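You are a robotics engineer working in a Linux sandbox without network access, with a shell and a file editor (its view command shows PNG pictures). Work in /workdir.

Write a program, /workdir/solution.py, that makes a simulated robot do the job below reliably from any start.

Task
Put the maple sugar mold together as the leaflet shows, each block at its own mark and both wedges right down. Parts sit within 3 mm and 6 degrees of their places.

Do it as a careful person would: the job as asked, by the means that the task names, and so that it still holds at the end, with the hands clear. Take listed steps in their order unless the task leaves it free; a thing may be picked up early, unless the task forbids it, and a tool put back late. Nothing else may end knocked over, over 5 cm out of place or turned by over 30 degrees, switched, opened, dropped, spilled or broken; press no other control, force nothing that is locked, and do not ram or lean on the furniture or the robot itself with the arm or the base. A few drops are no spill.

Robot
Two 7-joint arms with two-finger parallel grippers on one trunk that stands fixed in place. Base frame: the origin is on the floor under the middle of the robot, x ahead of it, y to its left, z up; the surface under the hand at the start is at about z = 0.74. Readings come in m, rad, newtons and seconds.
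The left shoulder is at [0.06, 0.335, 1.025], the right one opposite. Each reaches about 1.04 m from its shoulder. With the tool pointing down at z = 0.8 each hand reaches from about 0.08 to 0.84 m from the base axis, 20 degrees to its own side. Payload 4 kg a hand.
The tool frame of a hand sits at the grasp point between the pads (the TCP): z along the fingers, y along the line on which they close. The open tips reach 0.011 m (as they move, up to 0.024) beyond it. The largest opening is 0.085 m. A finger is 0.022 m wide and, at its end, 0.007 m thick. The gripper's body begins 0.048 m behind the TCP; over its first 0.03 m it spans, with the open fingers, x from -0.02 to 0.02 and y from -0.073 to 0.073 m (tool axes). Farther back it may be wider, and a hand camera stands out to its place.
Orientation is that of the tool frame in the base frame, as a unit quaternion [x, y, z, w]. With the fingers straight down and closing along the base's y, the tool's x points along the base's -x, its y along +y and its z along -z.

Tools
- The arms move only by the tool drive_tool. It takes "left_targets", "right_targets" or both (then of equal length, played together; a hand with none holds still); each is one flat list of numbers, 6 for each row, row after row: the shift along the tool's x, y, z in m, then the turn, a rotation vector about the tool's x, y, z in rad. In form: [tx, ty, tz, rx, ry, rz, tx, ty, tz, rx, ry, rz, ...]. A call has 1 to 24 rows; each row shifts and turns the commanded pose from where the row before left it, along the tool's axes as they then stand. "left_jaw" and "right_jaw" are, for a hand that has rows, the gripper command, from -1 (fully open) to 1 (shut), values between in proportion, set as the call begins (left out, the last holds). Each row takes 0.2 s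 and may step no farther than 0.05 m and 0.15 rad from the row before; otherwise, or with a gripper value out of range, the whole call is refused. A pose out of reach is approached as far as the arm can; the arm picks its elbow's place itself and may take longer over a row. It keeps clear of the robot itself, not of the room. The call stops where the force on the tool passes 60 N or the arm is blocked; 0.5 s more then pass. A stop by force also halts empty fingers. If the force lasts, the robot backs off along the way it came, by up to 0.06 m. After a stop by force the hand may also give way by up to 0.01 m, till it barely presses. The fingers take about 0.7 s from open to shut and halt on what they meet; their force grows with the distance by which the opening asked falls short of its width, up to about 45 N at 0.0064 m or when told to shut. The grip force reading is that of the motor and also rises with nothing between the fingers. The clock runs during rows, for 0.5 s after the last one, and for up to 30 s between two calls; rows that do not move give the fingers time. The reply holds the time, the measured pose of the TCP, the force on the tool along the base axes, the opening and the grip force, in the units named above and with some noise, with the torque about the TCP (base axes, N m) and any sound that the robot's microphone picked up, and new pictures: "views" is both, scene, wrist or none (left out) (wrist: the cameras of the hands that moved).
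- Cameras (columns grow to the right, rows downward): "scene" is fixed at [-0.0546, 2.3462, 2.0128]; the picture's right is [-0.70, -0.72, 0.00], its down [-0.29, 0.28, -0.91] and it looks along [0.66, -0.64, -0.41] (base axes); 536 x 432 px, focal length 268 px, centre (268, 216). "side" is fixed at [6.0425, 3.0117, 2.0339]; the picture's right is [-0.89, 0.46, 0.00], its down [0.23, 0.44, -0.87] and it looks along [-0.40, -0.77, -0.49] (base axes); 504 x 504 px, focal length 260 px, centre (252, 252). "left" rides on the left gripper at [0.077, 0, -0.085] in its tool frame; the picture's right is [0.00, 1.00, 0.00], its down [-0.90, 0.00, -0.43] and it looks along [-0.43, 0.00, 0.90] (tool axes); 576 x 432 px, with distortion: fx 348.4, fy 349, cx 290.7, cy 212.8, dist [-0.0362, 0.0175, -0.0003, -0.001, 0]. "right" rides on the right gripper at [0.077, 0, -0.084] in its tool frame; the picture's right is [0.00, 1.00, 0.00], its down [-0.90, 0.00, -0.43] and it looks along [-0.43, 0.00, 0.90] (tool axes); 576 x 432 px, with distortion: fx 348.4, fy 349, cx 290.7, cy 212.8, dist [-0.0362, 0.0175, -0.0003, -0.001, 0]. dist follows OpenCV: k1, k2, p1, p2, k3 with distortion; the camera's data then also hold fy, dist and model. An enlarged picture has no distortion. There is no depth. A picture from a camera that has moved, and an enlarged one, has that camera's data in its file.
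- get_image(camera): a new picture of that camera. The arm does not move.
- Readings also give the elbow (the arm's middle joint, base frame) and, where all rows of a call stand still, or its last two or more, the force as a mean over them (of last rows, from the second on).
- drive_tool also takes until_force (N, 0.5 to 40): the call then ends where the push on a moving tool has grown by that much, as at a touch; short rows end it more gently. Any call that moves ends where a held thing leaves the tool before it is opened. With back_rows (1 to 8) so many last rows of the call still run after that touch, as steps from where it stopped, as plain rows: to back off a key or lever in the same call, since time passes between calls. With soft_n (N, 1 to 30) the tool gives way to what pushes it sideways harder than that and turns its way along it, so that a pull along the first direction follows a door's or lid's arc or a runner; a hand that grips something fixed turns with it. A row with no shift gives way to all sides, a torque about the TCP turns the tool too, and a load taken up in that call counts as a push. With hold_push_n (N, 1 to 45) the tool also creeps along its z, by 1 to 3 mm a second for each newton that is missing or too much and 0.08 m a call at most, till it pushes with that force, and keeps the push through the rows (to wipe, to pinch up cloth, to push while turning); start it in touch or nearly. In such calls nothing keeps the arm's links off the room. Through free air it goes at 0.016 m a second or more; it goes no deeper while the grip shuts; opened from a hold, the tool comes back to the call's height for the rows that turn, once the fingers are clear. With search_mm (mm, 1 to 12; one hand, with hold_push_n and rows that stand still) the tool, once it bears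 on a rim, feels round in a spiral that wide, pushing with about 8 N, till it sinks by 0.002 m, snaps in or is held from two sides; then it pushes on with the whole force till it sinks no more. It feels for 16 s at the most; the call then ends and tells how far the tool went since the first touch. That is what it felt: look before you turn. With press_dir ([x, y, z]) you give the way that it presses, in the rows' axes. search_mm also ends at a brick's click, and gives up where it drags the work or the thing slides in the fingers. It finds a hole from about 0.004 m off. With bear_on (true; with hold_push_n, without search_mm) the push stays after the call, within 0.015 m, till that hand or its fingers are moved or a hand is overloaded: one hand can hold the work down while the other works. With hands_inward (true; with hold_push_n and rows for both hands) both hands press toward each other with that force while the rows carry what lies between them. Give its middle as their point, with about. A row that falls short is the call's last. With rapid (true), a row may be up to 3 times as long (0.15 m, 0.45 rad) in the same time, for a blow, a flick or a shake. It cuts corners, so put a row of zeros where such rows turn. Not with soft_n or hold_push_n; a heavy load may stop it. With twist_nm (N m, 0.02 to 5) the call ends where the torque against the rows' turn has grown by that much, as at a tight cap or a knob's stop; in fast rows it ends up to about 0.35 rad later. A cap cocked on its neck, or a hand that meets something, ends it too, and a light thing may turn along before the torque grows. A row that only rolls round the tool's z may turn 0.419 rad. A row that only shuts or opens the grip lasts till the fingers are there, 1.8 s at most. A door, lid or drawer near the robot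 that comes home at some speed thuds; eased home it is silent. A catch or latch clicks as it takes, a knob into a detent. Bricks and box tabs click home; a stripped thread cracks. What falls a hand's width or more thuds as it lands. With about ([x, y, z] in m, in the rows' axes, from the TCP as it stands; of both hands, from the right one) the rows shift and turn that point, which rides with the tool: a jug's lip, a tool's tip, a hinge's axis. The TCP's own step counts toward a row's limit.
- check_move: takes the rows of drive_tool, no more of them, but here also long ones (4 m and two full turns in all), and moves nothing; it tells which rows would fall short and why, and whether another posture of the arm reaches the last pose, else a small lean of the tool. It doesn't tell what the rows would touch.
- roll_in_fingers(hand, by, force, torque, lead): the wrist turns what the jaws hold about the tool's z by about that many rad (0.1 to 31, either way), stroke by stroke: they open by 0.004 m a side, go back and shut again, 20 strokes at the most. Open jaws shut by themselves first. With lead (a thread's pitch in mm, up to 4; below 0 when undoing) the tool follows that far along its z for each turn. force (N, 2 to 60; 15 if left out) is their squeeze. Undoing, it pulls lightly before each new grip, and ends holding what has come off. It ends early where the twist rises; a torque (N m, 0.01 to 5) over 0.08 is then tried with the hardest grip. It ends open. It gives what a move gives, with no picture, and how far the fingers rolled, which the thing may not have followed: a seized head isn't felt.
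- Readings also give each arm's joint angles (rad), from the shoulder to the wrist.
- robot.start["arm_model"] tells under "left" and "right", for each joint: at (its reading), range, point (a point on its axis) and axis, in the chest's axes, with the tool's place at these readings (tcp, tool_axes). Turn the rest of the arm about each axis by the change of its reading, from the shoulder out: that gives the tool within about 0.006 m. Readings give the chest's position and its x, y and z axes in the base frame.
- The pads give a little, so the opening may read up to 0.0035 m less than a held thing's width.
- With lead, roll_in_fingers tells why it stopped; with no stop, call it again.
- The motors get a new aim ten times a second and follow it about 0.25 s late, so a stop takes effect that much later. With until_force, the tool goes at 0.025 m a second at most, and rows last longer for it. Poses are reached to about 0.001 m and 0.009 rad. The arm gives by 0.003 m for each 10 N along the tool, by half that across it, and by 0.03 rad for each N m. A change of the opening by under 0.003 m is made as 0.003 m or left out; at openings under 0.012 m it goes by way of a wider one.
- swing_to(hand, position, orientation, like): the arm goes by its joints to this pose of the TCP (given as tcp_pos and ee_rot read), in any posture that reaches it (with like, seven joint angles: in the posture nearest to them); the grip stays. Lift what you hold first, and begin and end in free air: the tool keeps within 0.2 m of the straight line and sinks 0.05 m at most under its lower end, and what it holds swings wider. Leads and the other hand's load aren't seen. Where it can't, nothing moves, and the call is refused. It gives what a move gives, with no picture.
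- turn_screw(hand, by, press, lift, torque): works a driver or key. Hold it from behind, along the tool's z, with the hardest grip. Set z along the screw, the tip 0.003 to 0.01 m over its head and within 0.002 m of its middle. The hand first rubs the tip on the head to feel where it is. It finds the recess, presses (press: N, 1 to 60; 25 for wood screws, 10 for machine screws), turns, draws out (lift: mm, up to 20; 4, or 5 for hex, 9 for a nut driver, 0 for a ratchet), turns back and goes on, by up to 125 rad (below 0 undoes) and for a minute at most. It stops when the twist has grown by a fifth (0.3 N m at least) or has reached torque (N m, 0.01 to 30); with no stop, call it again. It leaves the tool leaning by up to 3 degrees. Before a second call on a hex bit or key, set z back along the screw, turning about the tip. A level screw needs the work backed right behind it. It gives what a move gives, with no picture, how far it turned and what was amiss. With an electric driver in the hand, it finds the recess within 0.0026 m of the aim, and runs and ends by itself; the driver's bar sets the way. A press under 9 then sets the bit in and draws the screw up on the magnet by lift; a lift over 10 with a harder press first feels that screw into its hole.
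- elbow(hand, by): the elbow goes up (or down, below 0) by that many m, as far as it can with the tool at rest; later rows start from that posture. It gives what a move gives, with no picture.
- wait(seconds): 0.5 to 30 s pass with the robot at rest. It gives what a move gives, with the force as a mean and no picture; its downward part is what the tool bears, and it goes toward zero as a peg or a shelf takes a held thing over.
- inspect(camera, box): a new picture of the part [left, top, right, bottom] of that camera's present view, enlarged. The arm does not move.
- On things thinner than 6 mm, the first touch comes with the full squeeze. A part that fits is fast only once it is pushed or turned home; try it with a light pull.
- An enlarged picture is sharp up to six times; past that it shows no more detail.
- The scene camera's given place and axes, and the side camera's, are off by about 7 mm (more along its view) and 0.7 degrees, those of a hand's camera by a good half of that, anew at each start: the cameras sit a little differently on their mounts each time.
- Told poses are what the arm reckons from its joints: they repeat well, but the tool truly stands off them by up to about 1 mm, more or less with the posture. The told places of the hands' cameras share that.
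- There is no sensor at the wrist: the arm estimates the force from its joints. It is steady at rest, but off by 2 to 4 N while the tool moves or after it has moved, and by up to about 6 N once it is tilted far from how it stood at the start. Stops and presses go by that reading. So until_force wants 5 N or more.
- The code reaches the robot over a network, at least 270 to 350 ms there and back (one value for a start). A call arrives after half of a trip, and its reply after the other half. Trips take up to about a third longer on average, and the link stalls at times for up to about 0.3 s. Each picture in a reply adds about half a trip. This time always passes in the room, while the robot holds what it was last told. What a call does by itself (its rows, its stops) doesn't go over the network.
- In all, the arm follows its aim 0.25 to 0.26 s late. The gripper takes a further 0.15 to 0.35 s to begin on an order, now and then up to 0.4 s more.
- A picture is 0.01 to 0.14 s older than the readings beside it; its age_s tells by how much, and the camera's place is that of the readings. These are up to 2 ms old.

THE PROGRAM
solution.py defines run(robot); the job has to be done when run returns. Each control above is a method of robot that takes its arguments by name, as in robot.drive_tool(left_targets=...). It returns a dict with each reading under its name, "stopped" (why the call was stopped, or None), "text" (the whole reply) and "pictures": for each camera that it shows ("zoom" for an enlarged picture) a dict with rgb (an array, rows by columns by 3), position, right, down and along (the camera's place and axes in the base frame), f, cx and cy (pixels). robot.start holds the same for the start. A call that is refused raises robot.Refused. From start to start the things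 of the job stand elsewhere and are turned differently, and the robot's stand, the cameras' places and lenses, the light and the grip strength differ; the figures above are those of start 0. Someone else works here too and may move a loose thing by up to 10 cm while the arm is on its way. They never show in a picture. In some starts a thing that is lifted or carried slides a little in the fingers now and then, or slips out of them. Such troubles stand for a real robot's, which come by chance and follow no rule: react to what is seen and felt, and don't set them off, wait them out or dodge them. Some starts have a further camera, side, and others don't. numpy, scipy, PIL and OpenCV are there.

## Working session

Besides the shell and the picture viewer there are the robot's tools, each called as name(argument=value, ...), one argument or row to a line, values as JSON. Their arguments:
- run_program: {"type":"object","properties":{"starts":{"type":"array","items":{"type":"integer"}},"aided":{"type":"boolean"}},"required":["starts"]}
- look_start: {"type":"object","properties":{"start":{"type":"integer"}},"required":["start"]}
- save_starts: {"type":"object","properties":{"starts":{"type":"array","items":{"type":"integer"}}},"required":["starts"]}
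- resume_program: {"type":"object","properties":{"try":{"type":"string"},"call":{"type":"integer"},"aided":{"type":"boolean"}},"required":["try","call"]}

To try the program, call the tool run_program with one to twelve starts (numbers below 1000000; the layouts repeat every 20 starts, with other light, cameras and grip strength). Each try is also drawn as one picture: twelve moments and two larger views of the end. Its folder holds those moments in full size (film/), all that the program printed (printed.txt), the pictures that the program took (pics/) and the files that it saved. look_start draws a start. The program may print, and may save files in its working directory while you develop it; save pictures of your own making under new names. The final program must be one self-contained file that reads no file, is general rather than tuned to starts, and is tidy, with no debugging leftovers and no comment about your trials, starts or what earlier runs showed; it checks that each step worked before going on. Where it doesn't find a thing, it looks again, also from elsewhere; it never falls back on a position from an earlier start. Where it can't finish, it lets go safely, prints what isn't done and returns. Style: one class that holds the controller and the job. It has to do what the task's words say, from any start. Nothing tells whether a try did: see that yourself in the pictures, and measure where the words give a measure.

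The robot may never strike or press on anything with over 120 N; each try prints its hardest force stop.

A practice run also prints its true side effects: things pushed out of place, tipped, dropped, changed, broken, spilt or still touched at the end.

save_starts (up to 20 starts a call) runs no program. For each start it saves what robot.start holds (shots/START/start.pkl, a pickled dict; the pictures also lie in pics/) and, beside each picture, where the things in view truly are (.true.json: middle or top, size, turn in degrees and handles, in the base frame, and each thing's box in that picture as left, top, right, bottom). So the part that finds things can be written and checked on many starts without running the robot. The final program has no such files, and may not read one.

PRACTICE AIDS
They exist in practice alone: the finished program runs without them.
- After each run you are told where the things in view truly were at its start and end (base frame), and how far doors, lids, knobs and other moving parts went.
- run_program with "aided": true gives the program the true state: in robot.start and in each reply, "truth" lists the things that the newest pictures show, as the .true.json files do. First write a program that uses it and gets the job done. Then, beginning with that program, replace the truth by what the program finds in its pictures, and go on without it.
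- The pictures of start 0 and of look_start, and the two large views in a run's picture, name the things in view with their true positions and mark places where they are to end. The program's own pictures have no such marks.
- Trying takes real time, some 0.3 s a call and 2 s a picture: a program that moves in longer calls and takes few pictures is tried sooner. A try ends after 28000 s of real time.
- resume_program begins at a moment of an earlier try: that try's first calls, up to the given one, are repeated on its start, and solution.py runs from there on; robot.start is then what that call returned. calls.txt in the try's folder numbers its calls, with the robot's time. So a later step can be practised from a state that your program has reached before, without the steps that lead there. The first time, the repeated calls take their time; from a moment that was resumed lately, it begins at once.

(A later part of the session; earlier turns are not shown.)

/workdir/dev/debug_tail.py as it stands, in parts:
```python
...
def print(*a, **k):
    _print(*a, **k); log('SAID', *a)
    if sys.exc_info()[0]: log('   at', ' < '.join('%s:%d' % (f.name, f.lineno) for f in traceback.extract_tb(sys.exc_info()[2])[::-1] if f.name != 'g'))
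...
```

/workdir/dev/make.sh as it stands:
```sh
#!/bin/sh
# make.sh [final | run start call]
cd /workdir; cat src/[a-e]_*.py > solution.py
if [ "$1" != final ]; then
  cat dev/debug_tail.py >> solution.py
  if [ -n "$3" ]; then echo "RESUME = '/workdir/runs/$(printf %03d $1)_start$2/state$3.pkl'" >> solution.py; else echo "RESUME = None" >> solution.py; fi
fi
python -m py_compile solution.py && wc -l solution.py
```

```bash
cd /workdir && dev/make.sh final && md5sum solution.py && python - <<'E'
import json,glob,os,numpy as np
d='runs/032_start202'; calls=[l.split() for l in open(d+'/calls.txt')]
fs=sorted(glob.glob(d+'/pics/*_zoom.json'),key=lambda f:int(os.path.basename(f).split('_')[0]))
print(json.load(open(fs[0])).keys(), len(fs))
prev=0
for i,f in enumerate(fs[:62]):
    p=json.load(open(f)); n=int(os.path.basename(f).split('_')[0])
    seq=''.join({'drive_tool':'d','check_move':'c','wait':'','inspect':'','swing_to':'S'}[c[3]] for c in calls[prev:n]); prev=n
    if i>=9: print(i+1,n,calls[n-1][1],np.round(p['position'],2).tolist(),np.round(p['along'],1).tolist(),seq)
E
```

```text
1866 solution.py
a3991c7f656978968d39b287fa364010  solution.py
dict_keys(['position', 'right', 'down', 'along', 'f', 'cx', 'cy', 'age_s']) 139
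10 57 106.9 [0.53, 0.14, 1.1] [0.2, 0.5, -0.9] cd
11 65 122.9 [0.41, -0.3, 1.14] [0.1, -0.1, -1.0] cdcdd
12 70 131.5 [0.59, -0.35, 1.07] [0.3, -0.2, -0.9] cdd
13 74 137.0 [0.53, -0.05, 1.06] [0.5, -0.1, -0.9] cd
14 81 144.8 [0.4, -0.15, 1.07] [0.1, 0.4, -0.9] cdcd
15 87 152.9 [0.46, 0.06, 1.07] [-0.1, -0.2, -1.0] cdcd
16 92 164.1 [0.57, -0.31, 1.12] [-0.1, -0.3, -0.9] cdd
17 99 174.4 [0.41, 0.3, 1.14] [0.1, 0.0, -1.0] cdd
18 103 179.8 [0.6, 0.35, 1.07] [0.3, 0.2, -0.9] cd
19 108 213.6 [0.53, 0.04, 1.06] [0.5, 0.0, -0.9] cdccc
20 114 222.8 [0.39, 0.15, 1.07] [0.1, -0.4, -0.9] dd
21 120 235.4 [0.46, -0.06, 1.07] [-0.1, 0.2, -1.0] dddddd
22 124 239.0 [0.57, 0.32, 1.12] [-0.1, 0.3, -0.9] cc
23 133 251.6 [0.75, -0.12, 0.95] [-0.4, 0.0, -0.9] cdddd
24 137 256.4 [0.75, -0.12, 0.91] [-0.4, 0.0, -0.9] dd
25 146 266.4 [0.65, -0.06, 0.94] [-0.4, 0.0, -0.9] ccddd
26 152 286.0 [0.54, -0.47, 0.93] [-0.4, 0.0, -0.9] dddd
27 155 291.2 [0.54, -0.47, 0.89] [-0.4, 0.0, -0.9] d
28 162 302.2 [0.54, -0.47, 0.87] [-0.4, 0.0, -0.9] ddcdc
29 168 308.2 [0.6, -0.06, 0.93] [-0.4, 0.0, -0.9] cccccd
30 171 311.7 [0.6, -0.07, 0.92] [-0.4, 0.0, -0.9] d
31 177 320.2 [0.6, -0.07, 0.88] [-0.4, 0.0, -0.9] dddd
32 182 322.9 [0.61, -0.06, 0.86] [-0.4, 0.0, -0.9] ccc
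33 187 324.5 [0.61, -0.07, 0.92] [-0.4, 0.0, -0.9] ccccc
34 199 340.1 [0.63, -0.4, 0.91] [-0.6, -0.0, -0.8] ccccdcdd
35 202 343.6 [0.61, -0.4, 0.87] [-0.6, -0.0, -0.8] d
36 208 357.4 [0.61, -0.4, 0.85] [-0.7, -0.0, -0.8] ddddcd
37 224 381.5 [0.55, -0.28, 0.87] [-0.3, 0.9, 0.1] dccddddddccccc
38 228 394.4 [0.56, -0.03, 0.99] [-0.4, -0.7, -0.6] cdSc
39 231 403.2 [0.55, -0.06, 0.98] [-0.4, -0.7, -0.6] dd
40 242 450.7 [0.54, -0.09, 0.97] [-0.4, -0.7, -0.6] cddcdc
41 265 482.7 [0.38, 0.22, 1.04] [-0.0, -0.5, -0.9] dcdcdcdcdcdcd
42 271 491.4 [0.33, 0.08, 1.08] [0.1, -0.0, -1.0] cdcd
43 275 496.4 [0.24, -0.01, 1.04] [0.4, 0.2, -0.9] cd
44 282 503.3 [0.44, -0.31, 1.14] [0.4, -0.1, -0.9] cdc
45 286 526.0 [0.38, -0.05, 1.07] [0.5, 0.1, -0.8] dc
46 290 529.7 [0.52, 0.04, 1.11] [0.2, -0.1, -1.0] dccc
47 295 537.9 [0.57, 0.15, 1.07] [0.0, -0.4, -0.9] cdd
48 299 543.1 [0.53, -0.13, 1.1] [0.2, -0.5, -0.9] dd
49 305 548.8 [0.44, 0.3, 1.14] [0.4, 0.1, -0.9] ddcc
50 309 550.4 [0.38, 0.04, 1.07] [0.6, -0.1, -0.8] cccc
51 313 558.2 [0.53, -0.05, 1.11] [0.2, 0.1, -1.0] dc
52 318 570.4 [0.57, -0.15, 1.07] [0.0, 0.4, -0.9] ddd
53 322 574.5 [0.53, 0.13, 1.1] [0.2, 0.5, -0.9] dd
54 332 591.4 [0.44, 0.06, 0.92] [-0.4, 0.0, -0.9] ddcddcdcdc
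55 335 595.1 [0.45, 0.06, 0.88] [-0.4, 0.0, -0.9] dcd
56 341 611.9 [0.45, 0.06, 0.86] [-0.4, 0.0, -0.9] cddcdd
57 351 630.0 [0.46, -0.04, 0.83] [-0.1, 0.9, 0.4] cddcd
58 356 637.6 [0.51, 0.24, 0.89] [-0.3, -1.0, 0.1] cdcc
59 360 647.4 [0.52, 0.21, 0.89] [-0.3, -0.9, 0.0] dddd
60 383 695.2 [0.45, 0.25, 1.04] [0.0, -0.5, -0.9] dcdcddcddcdcdcccc
61 389 697.1 [0.42, 0.1, 1.08] [0.1, -0.0, -1.0] cccccc
62 393 698.4 [0.36, -0.0, 1.04] [0.4, 0.3, -0.9] cccc
```

```bash
cd /workdir && md5sum solution.py && wc -l src/*.py && ls runs | tail -20 && ls runs/032_start202 && cat runs/032_start202/printed.txt | head -60
```

```text
a3991c7f656978968d39b287fa364010  solution.py
  198 src/a_geom.py
  298 src/b_parts.py
  117 src/c_vision.py
  280 src/d_search.py
  973 src/e_job.py
 1866 total
028_start118
029_start114
030_start116
030_start117
030_start119
030_start120
030_start122
030_start124
031_start116
032_start200
032_start201
032_start202
032_start203
032_start204
032_start205
032_start206
032_start207
032_start208
032_start209
033_start202
calls.txt
film
film.png
pics
printed.txt
solution.py
Setback: the fingers met something on the way to the heart.
Setback: the left hand was held up on its way.
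Setback: the left hand was held up on its way.
Setback: the left hand was held up on its way.
Setback: the left hand was held up on its way.
Setback: there is no clear way for the left hand.
Setback: there is no clear way for the left hand.
Setback: there is no clear way for the left hand.
Setback: there is no clear way for the left hand.
Setback: there is no clear way for the left hand.
Not done: heart block, star block, marked-edge side, plain-edge side, divider after the tree, divider after the heart, divider after the star, tree-end yoke, star-end yoke, tree-end wedge, star-end wedge.
```

```bash
cd /workdir && sed -n 1,420p src/e_job.py
```

```text
# ---------------------------------------------------------------- the job

TABLE = 0.74                    # about the table's height; it is measured at the base
BENCH_GAP, BENCH_HEIGHT = 0.04, 0.31
HOVER = 0.07                    # from this far behind a grasp the hand looks at the part
PARKED = {hand: shift(0.38, 0.42 * way, 1.02) @ turn('z', 1.2 * way) @ DOWN for hand, way in HANDS.items()}
USUAL_JOINTS = np.array([-0.6, 0.2, -0.4, 1.8, 0.1, 1.2, 2.1])      # of a parked arm, with room at every joint
OTHER = {'left': 'right', 'right': 'left'}

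# Survey views for the left hand, mirrored for the right: aim x and y, distance, and heading and lean in degrees.
TOURS = [
    [(0.60, 0.34, 0.43, 12, 22), (0.60, 0.0, 0.40, -12, 34), (0.59, 0.0, 0.38, 35, 12), (0.58, 0.0, 0.36, 85, 25),
     (0.60, 0.33, 0.42, 70, 30)],
    [(0.44, 0.32, 0.40, 30, 5), (0.72, 0.44, 0.36, 35, 25), (0.70, 0.06, 0.36, 5, 28), (0.44, 0.0, 0.36, -75, 25),
     (0.42, 0.0, 0.34, 120, 12), (0.52, 0.44, 0.40, 110, 20)],
]


class MoldBuilder:
    """Finds the parts with the hand cameras and sets them into the mold, one by one, looking at every step.

    A step that goes wrong raises RuntimeError; the job then backs off, looks round and takes it up again.
    """

    def __init__(self, robot):
        self.robot, self.tool = robot, {}
        self.note(robot.start)
        pictures = robot.start['pictures']
        self.told_mount = {hand: inverse(self.tool[hand]) @ self.camera_pose(pictures[hand]) for hand in HANDS}
        self.mount, self.picture_size = dict(self.told_mount), pictures['left']['rgb'].shape[:2]
        self.aim, self.held, self.active = dict(self.tool), dict.fromkeys(HANDS), 'right'
        self.things, self.steps = [], leaflet_steps()
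        self.table, self.outline, self.left_edge = TABLE, None, np.inf
        self.mold_lost, self.base_moves, self.trouble_spot, self.setbacks = True, 0, None, 0
        self.rng, self.done = np.random.default_rng(0), False

    # ------------------------------------------------------------ what is known

    @property
    def base(self):
        return next((thing for thing in self.things if thing.kind == 'base'), None)

    def add(self, kind, pose):
        self.things.append(Record(kind=kind, shape=SHAPES[kind], pose=pose, seat=None))

    def forget(self, thing):
        self.things = [other for other in self.things if other is not thing]

    def at_seat(self, name):
        return next((thing for thing in self.things if thing.seat and thing.seat.name == name), None)

    def open_seats(self):
        """The empty seats of the first step that is not finished."""
        empty = ([seat for seat in step if not self.at_seat(seat.name)] for step in self.steps)
        return next(filter(None, empty), [])

    def mold(self):
        return [self.base, *(thing for thing in self.things if thing.seat)] if self.base else []

    def mold_shape(self):
        into = inverse(self.base.pose)
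        return joined('mold', [(thing.shape, into @ thing.pose) for thing in self.mold()])

    def loose(self):
        """The things that are neither part of the mold nor in a hand."""
        taken = (*self.mold(), *self.held.values())
        return [thing for thing in self.things if not any(thing is other for other in taken)]

    def bodies(self, *left_out):
        """Everything that stands on the table, as pairs of shape and pose."""
        return [(thing.shape, thing.pose) for thing in self.mold() + self.loose()
                if not any(thing is other for other in left_out)]

    def carried(self, hand):
        thing = self.held[hand]
        return [(thing.shape, thing.pose)] if thing else []

    def hand_body(self, hand):
        return [(hand_at(self.gap(hand)).whole, self.tool[hand])]

    def missing(self):
        counts = {kind: count - sum(thing.kind == kind for thing in self.things) for kind, count in STOCK.items()}
        return {kind: count for kind, count in counts.items() if count}

    def all_known(self):
        """Whether the mold and every part are accounted for."""
        return not self.mold_lost and set(self.missing()) <= set(FITTINGS)

    def move_mold(self, pose):
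        """Notes a new pose of the base, and so of all that sits on it."""
        change = pose @ inverse(self.base.pose)
        for thing in self.mold():
            thing.pose = change @ thing.pose

    def seat_pose(self, seat):
        """Where the seat is now, going by the parts that it fits into."""
        into, mates = inverse(self.base.pose), filter(None, map(self.at_seat, seat.mates))
        twists = [twist_between(seat.pose, into @ mate.pose @ inverse(mate.seat.pose) @ seat.pose) for mate in mates]
        return self.base.pose @ nudged(seat.pose, np.mean(twists or [np.zeros(6)], 0) * [1, seat.follow, 1, 1, 1, 1])

    def offset_from(self, seat, thing):
        """How far the thing's corners stand off the seat, along the base's axes, in the nearest of its like poses."""
        places = apply(self.seat_pose(seat), thing.shape.corners)
        offsets = [(apply(thing.pose @ same, thing.shape.corners) - places) @ self.base.pose[:3, :3]
                   for same in SYMMETRIES[thing.kind]]
        return min(offsets, key=lambda offset: np.abs(offset).sum())

    def sits_in(self, seat, thing):
        offset = self.offset_from(seat, thing)
        return offset[:, 2].mean() < 0.002 and np.abs(offset).max() < 0.004

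    def started_part(self):
        """A loose part that stands in its seat and only wants pressing home, and that seat."""
        for thing, seat in itertools.product(self.loose(), self.open_seats()):
            if seat.release and seat.kind == thing.kind:
                offset = np.abs(self.offset_from(seat, thing))
                if offset[:, :2].mean(0).max() < 0.005 and offset.max() < seat.release + 0.012:
                    return thing, seat
        return None

    def room_for_hand(self, pose, gap, others):
        """How far the hand keeps from the others, from the table, and from the bench at the table's left end."""
        hand = hand_at(gap).whole
        _, y, z = apply(pose, hand.frame).T
        bench = np.maximum(self.left_edge + BENCH_GAP - y, z - self.table - BENCH_HEIGHT).min()
        return min(room_around(hand, pose, others), z.min() - self.table, bench)

    def room_for_part(self, shape, pose, others):
        return min(room_around(shape, pose, others), apply(pose, shape.corners)[:, 2].min() - self.table)

    def room_to_edge(self, shape, pose):
        """How far the shape keeps from the table's edge."""
        return -(apply(pose, shape.corners)[:, :2] @ self.outline[:, :2].T + self.outline[:, 2]).max()

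    # ------------------------------------------------------------ moving

    def note(self, reply):
        self.readings = reply
        for hand in HANDS:
            rotation = Rotation.from_quat(reply[f'{hand}_ee_rot']).as_matrix()
            self.tool[hand] = pose_of(reply[f'{hand}_tcp_pos'], rotation)

    def gap(self, hand):
        return self.readings[f'{hand}_finger_gap']

    def check_holds(self):
        """Moves the held things along with the hands, and makes sure that they are still there."""
        for hand, thing in self.held.items():
            if thing:
                thing.pose = self.tool[hand] @ thing.grip
                if self.gap(hand) < thing.width - 0.0045:
                    self.held[hand], self.active = None, hand
                    self.forget(thing)
                    raise RuntimeError(f'the {thing.kind} slipped out of the {hand} hand')

    def drive(self, hand, poses, gap=None, **options):
        """Drives through the poses until something stops the hand or it falls short."""
        self.active, rows = hand, rows_through([self.aim[hand], *poses])
        if gap is not None:
            options[f'{hand}_jaw'] = float(np.clip(1 - 2 * gap / WIDEST, -1, 1))
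        for first in range(0, len(rows), 24):
            options[f'{hand}_targets'] = np.ravel(rows[first:first + 24]).tolist()
            self.note(self.robot.drive_tool(**options))
            asked = poses[:first + 24][-1]
            self.follow_aim(hand, asked)
            self.check_holds()
            if self.readings['stopped'] or not self.is_near(hand, asked):
                return

    def is_near(self, hand, pose):
        distance, angle = apart(self.tool[hand], pose)
        return distance < 0.02 and angle < 0.15

    def follow_aim(self, hand, asked):
        """Keeps track of the commanded pose, from which rows count; the tool itself scatters round it."""
        error = twist_between(asked, self.tool[hand])
        lost = self.readings['stopped'] or np.linalg.norm(error[:3]) > 0.004 or np.linalg.norm(error[3:]) > 0.05
        self.aim[hand] = nudged(asked, error * (1 if lost else 0.2))

    def set_gap(self, hand, gap):
        self.drive(hand, [self.aim[hand]], gap)

    def settle(self, hand, target):
        """Goes gently to a nearby pose."""
        for _ in range(2):
            self.drive(hand, glide(self.aim[hand], target, step=0.012, swivel=0.05))
            if apart(self.tool[hand], target)[0] < 0.0015:
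                return

    def feel_toward(self, hand, target, force, step=0.002):
        """Moves straight toward the target until something pushes back, and tells how far it still is."""
        self.drive(hand, glide(self.aim[hand], target, step=step), until_force=force)
        return apart(self.tool[hand], target)[0]

    def feel_round(self, hand):
        """Feels round for the opening on whose rim the held part stands, and pushes it in."""
        down = -self.tool[hand][2, :3]
        self.drive(hand, [self.aim[hand]], hold_push_n=10, search_mm=2.5, press_dir=down.tolist())
        self.aim[hand] = self.tool[hand]

    def spins(self, hand, target):
        """The turns about the vertical that lead to the target and keep the last joint in its range."""
        start, roll = self.tool[hand], wrist_angles(hand, target)[2]
        shortest = wrapped(heading(target) - heading(start))
        swing = wrapped(bearing(hand, target) - bearing(hand, start))
        now = self.readings[f'{hand}_joint angles'][6]
        rough = [swing - HANDS[hand] * (end - now) for end in roll + 2 * np.pi * np.arange(-1, 2) if abs(end) < 3.3]
        return sorted((spin + wrapped(shortest - spin) for spin in rough), key=abs)

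    def can_follow(self, hand, way, then=()):
        """Asks the robot whether the arm can go along the way, and then through some more poses."""
        stride = int(np.ceil(len(way) / (24 - len(then))))
        rows = rows_through([self.aim[hand], *way[::-stride][::-1], *then])
        try:
            return 'fall short' not in self.robot.check_move(**{f'{hand}_targets': np.ravel(rows).tolist()})['text']
        except self.robot.Refused:
            return False

    def can_work_at(self, hand, pose, before):
        """Whether the arm can get to the pose by way of the one before it, with some turn of the wrist to spare."""
        start, then = self.tool[hand], [pose, pose @ turn('z', 0.1), pose @ turn('z', -0.1)]
        vias = [[before], [upright(raised(start, 0.05)), upright(before), before]]
        return any(self.can_follow(hand, way_through([start, *corners], spin), then)
                   for corners in vias for spin in self.spins(hand, before))

    def clear_ways(self, hand, target, gap):
        """Ways on which the hand and what it holds keep clear of everything: the low and roomy ones first."""
        start, thing = self.tool[hand], self.held[hand]
        others = self.bodies() + self.hand_body(OTHER[hand]) + self.carried(OTHER[hand])
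        opening = max(self.gap(hand), gap or 0)

        def room(pose):
            least = self.room_for_hand(pose, opening, others)
            return min(least, self.room_for_part(thing.shape, pose @ thing.grip, others)) if thing else least

        def aloft(pose, height, inward):
            pose = raised(pose, max(height - pose[2, 3], 0))
            wrist = wrist_from(hand, pose)
            spare = np.hypot(*wrist[:2]) - np.sqrt(max((ARM_LENGTH - 0.008) ** 2 - wrist[2] ** 2, 0.1))
            return raised(pose, -max(spare, inward), unit(wrist * [1, 1, 0])) if height > 0 else pose

        needed, tight = min(0.015, 0.9 * room(start), 0.9 * room(target)), []
        styles = ((0, False), (0, True), (0.06, False), (0.15, False), (0.1, True))
        for (inward, erect), spin in itertools.product(styles, self.spins(hand, target)):
            for height in [0] * (not inward) + list(self.table + np.arange(0.07, 0.32, 0.02)):
                up, over = aloft(start, height, inward), aloft(target, height, inward)
                across = [aloft(upright(pose), height, inward) for pose in (start, target)] if erect else []
                way = way_through([start, up, *across, over, target], spin)
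                tight.append((min(map(room, way)), way))
                if tight[-1][0] >= needed:
                    yield tight.pop()[1]
                    break
        tight.sort(key=lambda entry: -entry[0])
        yield from (way for least, way in tight[:8] if least > min(needed, 0.002) - 0.002)

    def try_travel(self, hand, target, gap=None):
        """Goes to the target if there is a clear way that the arm can follow, and tells whether there was."""
        way = next((way for way in self.clear_ways(hand, target, gap) if self.can_follow(hand, way)), None)
        if way:
            self.drive(hand, way, gap)
            if not self.is_near(hand, target):
                raise RuntimeError(f'the {hand} hand was held up on its way')
        return bool(way)

    def travel(self, hand, target, gap=None):
        if not self.try_travel(hand, target, gap):
            raise RuntimeError(f'there is no clear way for the {hand} hand')

    def back_off(self, hand, distance):
        """Draws an empty hand back along its fingers, and lifts a full one straight up."""
        tool = self.tool[hand]
        target = raised(tool, distance) if self.held[hand] else tool @ shift(z=-distance)
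        self.drive(hand, glide(self.aim[hand], target, step=0.012))

    def park(self, hand):
        """Takes the hand out of the way. There an arm that is wound up swings back into its usual posture."""
        rest = PARKED[hand]
        if self.is_near(hand, rest):
            return
        if not self.try_travel(hand, rest):
            self.travel(hand, pose_of(rest[:3, 3], self.tool[hand][:3, :3]))
        if not self.is_near(hand, rest) or np.abs(self.readings[f'{hand}_joint angles'] - USUAL_JOINTS).max() > 1.5:
            self.note(self.robot.swing_to(hand=hand, position=rest[:3, 3].tolist(), like=USUAL_JOINTS.tolist(),
                                          orientation=Rotation.from_matrix(rest[:3, :3]).as_quat().tolist()))
            self.aim[hand] = self.tool[hand]
            self.check_holds()

    def unwind(self):
        """Parks an arm whose wrist has flipped over, and so brings it back into its usual posture."""
        for hand in (self.active, OTHER[self.active]):
            if self.readings[f'{hand}_joint angles'][5] < 0:
                self.park(hand)

    # ------------------------------------------------------------ looking over the table

    @staticmethod
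    def camera_pose(picture):
        axes = np.array([picture['right'], picture['down'], picture['along']]).T
        return pose_of(picture['position'], Rotation.from_matrix(axes).as_matrix())

    def picture(self, hand):
        """A picture from the hand at rest. The camera's told axes give the tool's turn finer than the readings do."""
        self.note(self.robot.wait(seconds=0.5))
        picture = self.robot.inspect(camera=hand, box=[0, 0, *self.picture_size[::-1]])['pictures']['zoom']
        tool = self.tool[hand]
        tool[:3, :3] = self.camera_pose(picture)[:3, :3] @ self.told_mount[hand][:3, :3].T
        self.check_holds()
        return Record(image=cv2.GaussianBlur(picture['rgb'].astype(np.float32), (0, 0), 0.7), shares=None,
                      hand=hand, tool=tool, hand_bodies=[(hand_at(self.gap(hand)).jaws, tool)],
                      camera=tool @ self.mount[hand], focal=picture['f'],
                      centre=np.array([picture['cx'], picture['cy']]) - 0.5)

    def viewpoint(self, hand, point, distance, yaw, lean):
        """The tool pose from which the hand's camera looks at the point."""
        camera = shift(*point) @ turn('z', yaw) @ turn('y', -lean) @ DOWN @ turn('z', np.pi / 2) @ shift(z=-distance)
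        return camera @ inverse(self.mount[hand])

    def look_from(self, hand, poses):
        """A list with the view from the first of the poses that the hand can get to; empty if it gets to none."""
        self.park(OTHER[hand])
        poses = [pose for pose in poses if self.room_for_hand(pose, WIDEST, self.bodies()) > 0.025]
        if not any(self.try_travel(hand, pose, None if self.held[hand] else WIDEST) for pose in poses[:8]):
            return []
        view = self.picture(hand)
        view.hand_bodies += self.carried(hand)
        return [view]

    def survey(self, views=()):
        """Looks over the table, from further places if need be, until every part is accounted for."""
        views, scatter = list(views), 0.015 * bool(self.setbacks)
        for hand in HANDS:
            self.park(hand)
        for stations in TOURS:
            for (hand, way), (x, y, distance, yaw, lean) in itertools.product(reversed(HANDS.items()), stations):
                aim = np.array([x, y * way, self.table]) + self.rng.normal(size=3) * (scatter, scatter, 0)
                views += self.look_from(hand, [self.viewpoint(hand, aim, distance, yaw * way * DEG, lean * DEG)])
            if not self.base:
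                hull = table_outline(views, self.table)
                self.outline, self.left_edge = hull.equations, hull.max_bound[1]
            self.take_stock(views, (0.2, -0.72), (1.05, 0.72), 0.02 + 0.04 * bool(self.setbacks))
            if self.all_known():
                return

    def look_round(self, spot):
        """Looks closely at a spot on the table from several sides, and takes stock there."""
        point, views = np.array([*spot[:2], self.table + 0.02]), []
        sides = (((-55, -40, -25), (28, 38)), ((25, 40), (8, 18, 28, 40)), ((70, 55, 40), (28, 38)))
        for hand in sorted(HANDS, key=lambda hand: np.linalg.norm(point - SHOULDER[hand]) + bool(self.held[hand]) / 4):
            ahead = np.arctan2(*(point - SHOULDER[hand])[1::-1])
            for swings, leans in sides if len(views) < 2 else ():
                poses = [self.viewpoint(hand, point, distance, ahead + swing * HANDS[hand] * DEG, lean * DEG)
                         for swing, lean, distance in itertools.product(swings, leans, (0.32, 0.27))]
                views += self.look_from(hand, [pose for pose in poses if strain(hand, pose) < 1.8])
        if views:
            self.take_stock(views, point[:2] - 0.22, point[:2] + 0.22, 0.07)
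        return views

    def take_stock(self, views, low, high, headroom):
        """Checks the known things against the views, and searches them for the rest between two corners."""
        def search_space():
            return colour_space(views, (*low, self.table + 0.002), (*high, self.table + 0.07 + headroom), headroom)

        def in_view(shape, pose):
            return sum(share_in_view(view, shape, pose) for view in views) > 1.5

        space = search_space()
        if not self.base:
            for pose in find(views, space, SHAPES['base'], 1, []):
                self.set_up(views, pose)
                space = search_space()
        elif self.mold_lost or in_view(self.base.shape, self.base.pose):
            self.find_mold(views, space)
        if self.mold_lost:
            return
        for thing in self.loose():
            if in_view(thing.shape, thing.pose):
                fit = best_fit(views, thing.shape, thing.pose, self.bodies(thing))
                if fit.merit > 0.6:
                    thing.pose = fit.pose
                elif thing.kind not in FITTINGS:
                    self.forget(thing)
        self.seek_missing(views, space)
        strays = [thing for thing in self.mold()[1:] if self.all_known() and self.left_its_seat(views, thing)]
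        for thing in strays:
            self.forget(thing)
        if strays:
            self.seek_missing(views, space)

    def seek_missing(self, views, space):
        """Searches the views for what is missing. A loose part that turns out to sit in a seat counts as set in."""
        for kind, count in self.missing().items():
            seats = [self.seat_pose(seat) for seat in self.open_seats() if seat.kind == kind]
            hints = [raised(pose, height) for pose in seats for height in (0, 0.012, 0.024)]
            for pose in find(views, space, SHAPES[kind], count, self.bodies(), hints):
                self.add(kind, pose)
        for seat in itertools.chain(*self.steps):
            for thing in self.loose():
                if seat.kind == thing.kind and not self.at_seat(seat.name) and self.sits_in(seat, thing):
                    self.mark_seated(thing, seat)

    def set_up(self, views, base):
        """Learns the cameras' true mounts from the views of the base, and the table's height and outline."""
        twists, base = calibrate(views, base, TABLE)
        self.mount = {hand: nudged(self.mount[hand], twists[hand]) for hand in HANDS}
        for view in views:
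            view.camera = view.tool @ self.mount[view.hand]
        self.add('base', base)
        self.table, self.mold_lost = base[2, 3], False

    def find_mold(self, views, space):
        """Finds the base with all that sits on it: where it was, or else anywhere in the space."""
        shape, others = self.mold_shape(), self.bodies(*self.mold())
        fit = best_fit(views, shape, levelled(self.base.pose), others)
        poses = [fit.pose] if fit.merit > 0.5 else find(views, space, shape, 1, others)
        self.mold_lost = not poses
        for pose in poses:
            self.move_mold(pose)
```

```bash
cd /workdir && sed -n 420,700p src/e_job.py
```

```text
    def mark_seated(self, thing, seat):
        thing.pose, thing.seat = self.seat_pose(seat), seat

    def fit_in_seat(self, views, thing, seat):
        spread = [0.001, 0.001, 0.003, 0.01, 0.01, 0.01]
        return fit_pose(views, thing.shape, self.seat_pose(seat), spread, self.bodies(thing))

    def left_its_seat(self, views, thing):
        """Whether the views show a seated part to be gone or displaced. Setbacks in a row make the test stricter."""
        fit = self.fit_in_seat(best_views(views, thing.shape, thing.pose, 3), thing, thing.seat)
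        shifted = np.abs(apply(fit.pose, thing.shape.middle) - apply(thing.pose, thing.shape.middle)).max() > 0.006
        return fit.count > 150 and (fit.support < 0.55 + 0.01 * self.setbacks or shifted)

    # ------------------------------------------------------------ close looks

    @staticmethod
    def see_thing(view, thing, slack, others):
        """Finds a thing again near where it was, and tells the turn by which it had been mistaken."""
        shape, depth = thing.shape, slack / 2 + 0.0005
        fits = [fit_pose([view], shape, thing.pose, [wide, wide, depth, 5 * depth, 5 * depth, 12 * wide], others)
                for wide in sorted({0.002, slack})]
        best, mistake = max(fits, key=lambda fit: fit.support), np.eye(4)
        if slack > 0.003:
            best, mistake = turned_right([view], shape, best, others)
        if best.support < 0.5:
            raise RuntimeError(f'the {thing.kind} is not where it was')
        thing.pose = best.pose
        return mistake

    def see_held(self, view, thing):
        """Measures how the thing lies in the fingers, searching ever farther if it has slid."""
        others, pads = self.bodies(), shift(z=tip_depth(thing.width) - 0.007)
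        best = kept = fit_pose([view], thing.shape, view.tool @ thing.grip, [0.0015] * 3 + [0.02] * 3, others)

        def merit(fit):
            return fit.support + 0.04 * (fit is kept) - min(0.6 * apart(kept.pose, fit.pose)[1], 0.2)

        for good, slides in ((0.8, itertools.product((0,), (0, 0.005), (0, -7, 7, -15, 15))),
                             (0.6, itertools.product((0, -0.008, 0.008), (0, 0.007, 0.014), range(-45, 46, 10)))):
            if best.support < good:
                guesses = (view.tool @ shift(x, 0, z) @ pads @ turn('y', angle * DEG) @ inverse(pads) @ thing.grip
                           for x, z, angle in slides)
                fits = [fit_pose([view], thing.shape, guess, [0.003] * 3 + [0.04] * 3, others) for guess in guesses]
                fits = [fit for fit in fits if fit.count > 0.5 * kept.count]
                best = max([best, *fits], key=merit)
        if best.support < 0.4:
            raise RuntimeError(f'the {thing.kind} cannot be made out in the hand')
        thing.pose, thing.grip = best.pose, inverse(view.tool) @ best.pose

    def see_mold(self, view, seat=None):
        """Finds the mold as a whole, and then the parts that the seat fits into."""
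        mold, whole, guess = self.mold(), self.mold_shape(), levelled(self.base.pose)
        others = self.bodies(*mold) + self.carried(view.hand)
        fit = fit_pose([view], whole, guess, [0.002] * 3 + [0.003, 0.003, 0.012], others)
        if fit.support < 0.7:
            wider = fit_pose([view], whole, guess, [0.006, 0.006, 0.002, 0.003, 0.003, 0.04], others)
            fit = max(fit, wider, key=lambda each: each.support)
        if fit.support < 0.45:
            raise RuntimeError('the mold is not where it was')
        self.move_mold(fit.pose)
        for mate in filter(None, map(self.at_seat, seat.mates if seat else ())):
            rest = self.bodies(mate) + self.carried(view.hand)
            play = 0.002 if mate.kind == 'yoke' else 0.0006
            spread = [play, play, 0.0002, 0.002, 0.002, 0.005]
            fit = fit_pose([view], mate.shape, self.seat_pose(mate.seat), spread, rest)
            if fit.support < 0.55 and fit.count > 100:
                raise RuntimeError(f'the {mate.seat.name} is out of its seat')
            mate.pose = fit.pose

    # ------------------------------------------------------------ planning
    # A station is a pose of a part at which a hand takes it or leaves it. A plan is a grasp that suits some stations.

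    @staticmethod
    def pick_station(pose):
        return Record(pose=pose, lift=0.6 * HOVER, plays=(0.011, 0.007, 0.004), margin=None, cost=0)

    def seat_stations(self, thing):
        return [Record(pose=self.seat_pose(seat) @ same, lift=seat.gates[0, 0] + 0.02, plays=(0.005, 0.003),
                       margin=None, cost=0, seat=seat, same=same)
                for seat in self.open_seats() if seat.kind == thing.kind for same in SYMMETRIES[thing.kind]]

    def table_stations(self, thing):
        """Random places on the table: the more upright, the lower and the nearer to the open seats, the better."""
        stations, goal = [], self.seat_pose(self.open_seats()[0]) if self.open_seats() else thing.pose
        for resting, _ in itertools.product(RESTINGS, range(250)):
            x, y, yaw = self.rng.uniform((0.32, -0.5, -np.pi), (0.72, 0.5, np.pi))
            corners = apply(resting, thing.shape.corners)
            pose = shift(x, y, self.table - corners[:, 2].min()) @ turn('z', yaw) @ resting
            cost = 3 * apart(pose, goal)[0] + 2 * (1 - resting[2, 2]) + 20 * np.ptp(corners[:, 2])
            if self.room_to_edge(thing.shape, pose) > 0.05:
                stations.append(Record(pose=pose, lift=0.03, plays=(0.006, 0.003), margin=0.03, cost=cost))
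        return stations

    def options(self, thing, *stations):
        """Plans for the thing that are within the arms' range at these stations. A held thing keeps its grasp."""
        hands = [hand for hand in HANDS if self.held[hand] is thing]
        if hands:
            grasps = Record(poses=inverse(thing.grip)[None], widths=[thing.width], costs=np.zeros(1))
            return self.plans_with(thing, grasps, hands, stations)
        return self.plans_with(thing, grasps_for(thing.kind), HANDS, stations)

    def plans_with(self, thing, grasps, hands, stations):
        """The easiest of these grasps for each hand. After setbacks, chance has a say so that others get tried."""
        plans = []
        for hand in hands:
            cost = grasps.costs + self.rng.random(len(grasps.costs)) * min(self.setbacks, 3) * 0.4
            for station in stations:
                tools = station.pose @ grasps.poses
                effort = (strain(hand, tools) + strain(hand, raised(tools, station.lift))) / 2 + station.cost
                cost = cost + np.where((tools[:, 2, 2] < -0.55) & (np.abs(tools[:, 2, 1]) < 0.55), effort, np.inf)
            plans += [Record(cost=cost[index], hand=hand, thing=thing, stations=stations, openings=None,
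                             grasp=grasps.poses[index], width=grasps.widths[index])
                      for index in np.argsort(cost)[:400] if np.isfinite(cost[index])]
        return plans

    def make_room(self, plan):
        """Chooses how far to open at each station. Tight room adds to the plan's cost, and none makes it infinite."""
        thing, others, plan.openings = plan.thing, self.bodies(plan.thing), []
        least = -0.001 if thing is self.held[plan.hand] else 0.001
        for hand in (hand_at(plan.width).unpadded, hand_at(plan.width + 0.008).whole):
            if room_around(hand, plan.grasp, [(thing.shape, np.eye(4))]) < 0.002 + least:
                plan.cost = np.inf
        for station in plan.stations:
            tool = station.pose @ plan.grasp
            if station.margin and room_around(thing.shape, station.pose, others) < station.margin:
                plan.cost = np.inf
            shut = self.room_for_hand(tool, plan.width, others) if np.isfinite(plan.cost) else -1
            if shut < least:
                plan.cost = np.inf
                return
            rooms = {play: min(shut, *(self.room_for_hand(tool @ shift(z=-back), plan.width + 2 * play, others)
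                                       for back in (0, 0.02)))
                     for play in station.plays if plan.width + 2 * play < WIDEST}
            play = max(rooms, key=lambda play: min(rooms[play], 0.004) + 0.3 * play)
            tight = 400 * max(0.0045 - rooms[play], 0) + 30 * (station.plays[0] - play)
            plan.cost += tight if rooms[play] >= least else np.inf
            plan.openings.append(plan.width + 2 * play)

    def choose(self, plans):
        """The cheapest plan that has room for the hand and that the arm can follow."""
        queue = [(plan.cost, index) for index, plan in enumerate(plans)]
        heapq.heapify(queue)
        asked = 0
        while queue and asked < 12:
            index = heapq.heappop(queue)[1]
            plan = plans[index]
            if plan.openings is None:
                self.make_room(plan)
                if np.isfinite(plan.cost):
                    heapq.heappush(queue, (plan.cost, index))
                continue
            self.park(OTHER[plan.hand])
            asked += 1
            tools = [(station.pose @ plan.grasp, station.lift) for station in plan.stations]
            if all(self.can_work_at(plan.hand, tool, raised(tool, lift)) for tool, lift in tools):
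                return plan
        return None

    def plan_draw(self, thing):
        """A plan to slide the thing under the shut fingertips along a clear line, at whose end it can be gripped."""
        others, touches = self.bodies(thing), touches_on(thing.shape, thing.pose, self.rng)
        for angle in self.rng.permutation(24) * 15 * DEG:
            poses = [raised(thing.pose, step, turn('z', angle)[:3, 0]) for step in np.linspace(0, 0.045, 4)]
            rooms = [room_around(thing.shape, raised(pose, 0.004), others) for pose in poses]
            if min(rooms) < min(rooms[0], 0.003) - 0.001 or self.room_to_edge(thing.shape, poses[-1]) < 0.02:
                continue
            if self.choose(self.options(thing, self.pick_station(poses[-1]))):
                stations = [Record(pose=pose, lift=0.02, plays=(0,), margin=None, cost=0) for pose in poses]
                plan = self.choose(self.plans_with(thing, touches, HANDS, stations))
                if plan:
                    return plan
        return None

    def plan_pass(self, thing, givers):
        """One of the givers' plans, a plan of the other hand that suits a seat, and the thing's pose as they meet."""
        takers = [plan for station in self.seat_stations(thing)
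                  for plan in self.plans_with(thing, grasps_for(thing.kind), HANDS, [station])]
        if not givers or not takers:
            return None
        pairs = self.rng.integers((len(givers), len(takers)), size=(20000, 2))
        pairs = [(givers[one], takers[other]) for one, other in np.unique(pairs, axis=0)]
        pairs = [(giver, taker) for giver, taker in pairs if giver.hand != taker.hand]
        pairs.sort(key=lambda pair: pair[0].cost + pair[1].cost + 2 * self.rng.random())
        for hand in HANDS:
            if not self.held[hand]:
                self.park(hand)
        asked = 0
        for giver, taker in pairs[:4000]:
            if asked > 12 or not np.isfinite(giver.cost + taker.cost):
                continue
            giving, taking = (hand_at(plan.width + 0.014).whole for plan in (giver, taker))
            if room_around(giving, giver.grasp, [(taking, taker.grasp)], 0.011) < 0.01:
                continue
            for plan in (giver, taker):
                if plan.openings is None:
                    self.make_room(plan)
            meeting = self.meeting_pose(giver, taker) if np.isfinite(giver.cost + taker.cost) else None
            if meeting is not None:
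                asked += 1
                tools = [(plan.hand, meeting @ plan.grasp) for plan in (giver, taker)]
                if all(self.can_work_at(hand, tool, tool @ shift(z=-HOVER)) for hand, tool in tools):
                    return giver, taker, meeting
        return None

    def meeting_pose(self, giver, taker):
        """A pose in the air, low over free table, at which both hands hold the thing at ease."""
        shape, count, others = giver.thing.shape, 8000, self.bodies(giver.thing)
        poses = np.tile(np.eye(4), (count, 1, 1))
        poses[:, :3, :3] = Rotation.from_quat(self.rng.normal(size=(count, 4))).as_matrix()
        middles = self.rng.uniform((0.4, -0.25, self.table + 0.07), (0.66, 0.25, self.table + 0.2), (count, 3))
        poses[:, :3, 3] = middles - poses[:, :3, :3] @ shape.middle
        cost = 8 * middles[:, 2] + (np.abs(apply(inverse(self.base.pose), middles)[:, :2]) < (0.17, 0.1)).all(1)
        for plan in (giver, taker):
            tools = poses @ plan.grasp
            own_side = HANDS[plan.hand] * (wrist_from(plan.hand, tools) + SHOULDER[plan.hand] - middles)[:, 1]
            cost = cost + (strain(plan.hand, tools) + strain(plan.hand, tools @ shift(z=-HOVER))) / 2
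            cost = cost + 30 * np.maximum(0.14 - own_side, 0)
        for pose in poses[np.argsort(cost)[:min(40, np.isfinite(cost).sum())]]:
            rooms = [self.room_for_hand(pose @ plan.grasp @ shift(z=-back), plan.width + 0.014, others)
                     for plan in (giver, taker) for back in (0, HOVER)]
            if min(*rooms, self.room_for_part(shape, pose, others)) > 0.02:
                return pose
        return None

    # ------------------------------------------------------------ picking and placing

    def hover_over(self, plan, opening, others):
        """Goes to where the hand sees the thing between its open jaws, and tells the turn by which it was mistaken."""
        poses = [plan.thing.pose @ plan.grasp @ shift(z=-share * HOVER) for share in (1, 0.8, 0.6)]
        hover = next((pose for pose in poses if np.isfinite(strain(plan.hand, pose))), poses[-1])
        self.travel(plan.hand, hover, opening)
        return self.see_thing(self.picture(plan.hand), plan.thing, 0.006, others)

    def close_on(self, plan, others):
        """Lines the jaws up by sight, feels forward and shuts them on the thing."""
        hand, thing, opening = plan.hand, plan.thing, self.gap(plan.hand)
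        self.settle(hand, thing.pose @ plan.grasp @ shift(z=-0.03))
        self.see_thing(self.picture(hand), thing, 0.002, others)
        target = thing.pose @ plan.grasp
        self.settle(hand, target @ shift(z=-0.03))
        if self.feel_toward(hand, target, 9, 0.004) > 0.003:
            raise RuntimeError(f'the fingers met something on the way to the {thing.kind}')
        self.set_gap(hand, 0)
        if abs(self.gap(hand) - plan.width + 0.001) > 0.003:
            self.set_gap(hand, opening)
            raise RuntimeError(f'the jaws did not close on the {thing.kind} as they should')
        thing.grip = inverse(self.tool[hand]) @ target @ inverse(plan.grasp)
        thing.grip[1, 3] = inverse(plan.grasp)[1, 3]
        thing.width, thing.troubles, self.held[hand] = plan.width, 0, thing

    def grasp(self, plan):
        """Grips a thing that lies on the table. Tells False if a close look shows that the plan no longer suits it."""
        others, expected = self.bodies(plan.thing), plan.thing.pose
        self.hover_over(plan, plan.openings[0], others)
        distance, angle = apart(expected, plan.thing.pose)
        if distance > 0.005 or angle > 0.12:
            return False
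        self.close_on(plan, others)
        return True

    def lift(self, hand):
        """Lifts the held thing till it is free, and looks how it lies in the fingers."""
        thing, height = self.held[hand], 0.012
        while height < 0.1 and room_around(thing.shape, raised(thing.pose, height), self.bodies()) < 0.006:
            height += 0.006
        self.drive(hand, glide(self.aim[hand], raised(self.aim[hand], height), step=0.008))
        self.see_held(self.picture(hand), thing)

    def let_go(self, hand, gap):
        self.held[hand] = None
        self.set_gap(hand, gap)
        self.back_off(hand, 0.06)

    def fetch(self):
        """Picks up a part for an open seat: in a hold that suits the seat if there is one, else in any hold."""
        wanted = [thing for thing in self.loose() if self.seat_stations(thing)]
        if not wanted:
            raise RuntimeError(f'no part for the {self.open_seats()[0].name} is to be seen')
        mold = [(self.mold_shape(), self.base.pose)]
        wanted = [thing for thing in wanted if room_around(thing.shape, thing.pose, mold) < 0.004] or wanted
```

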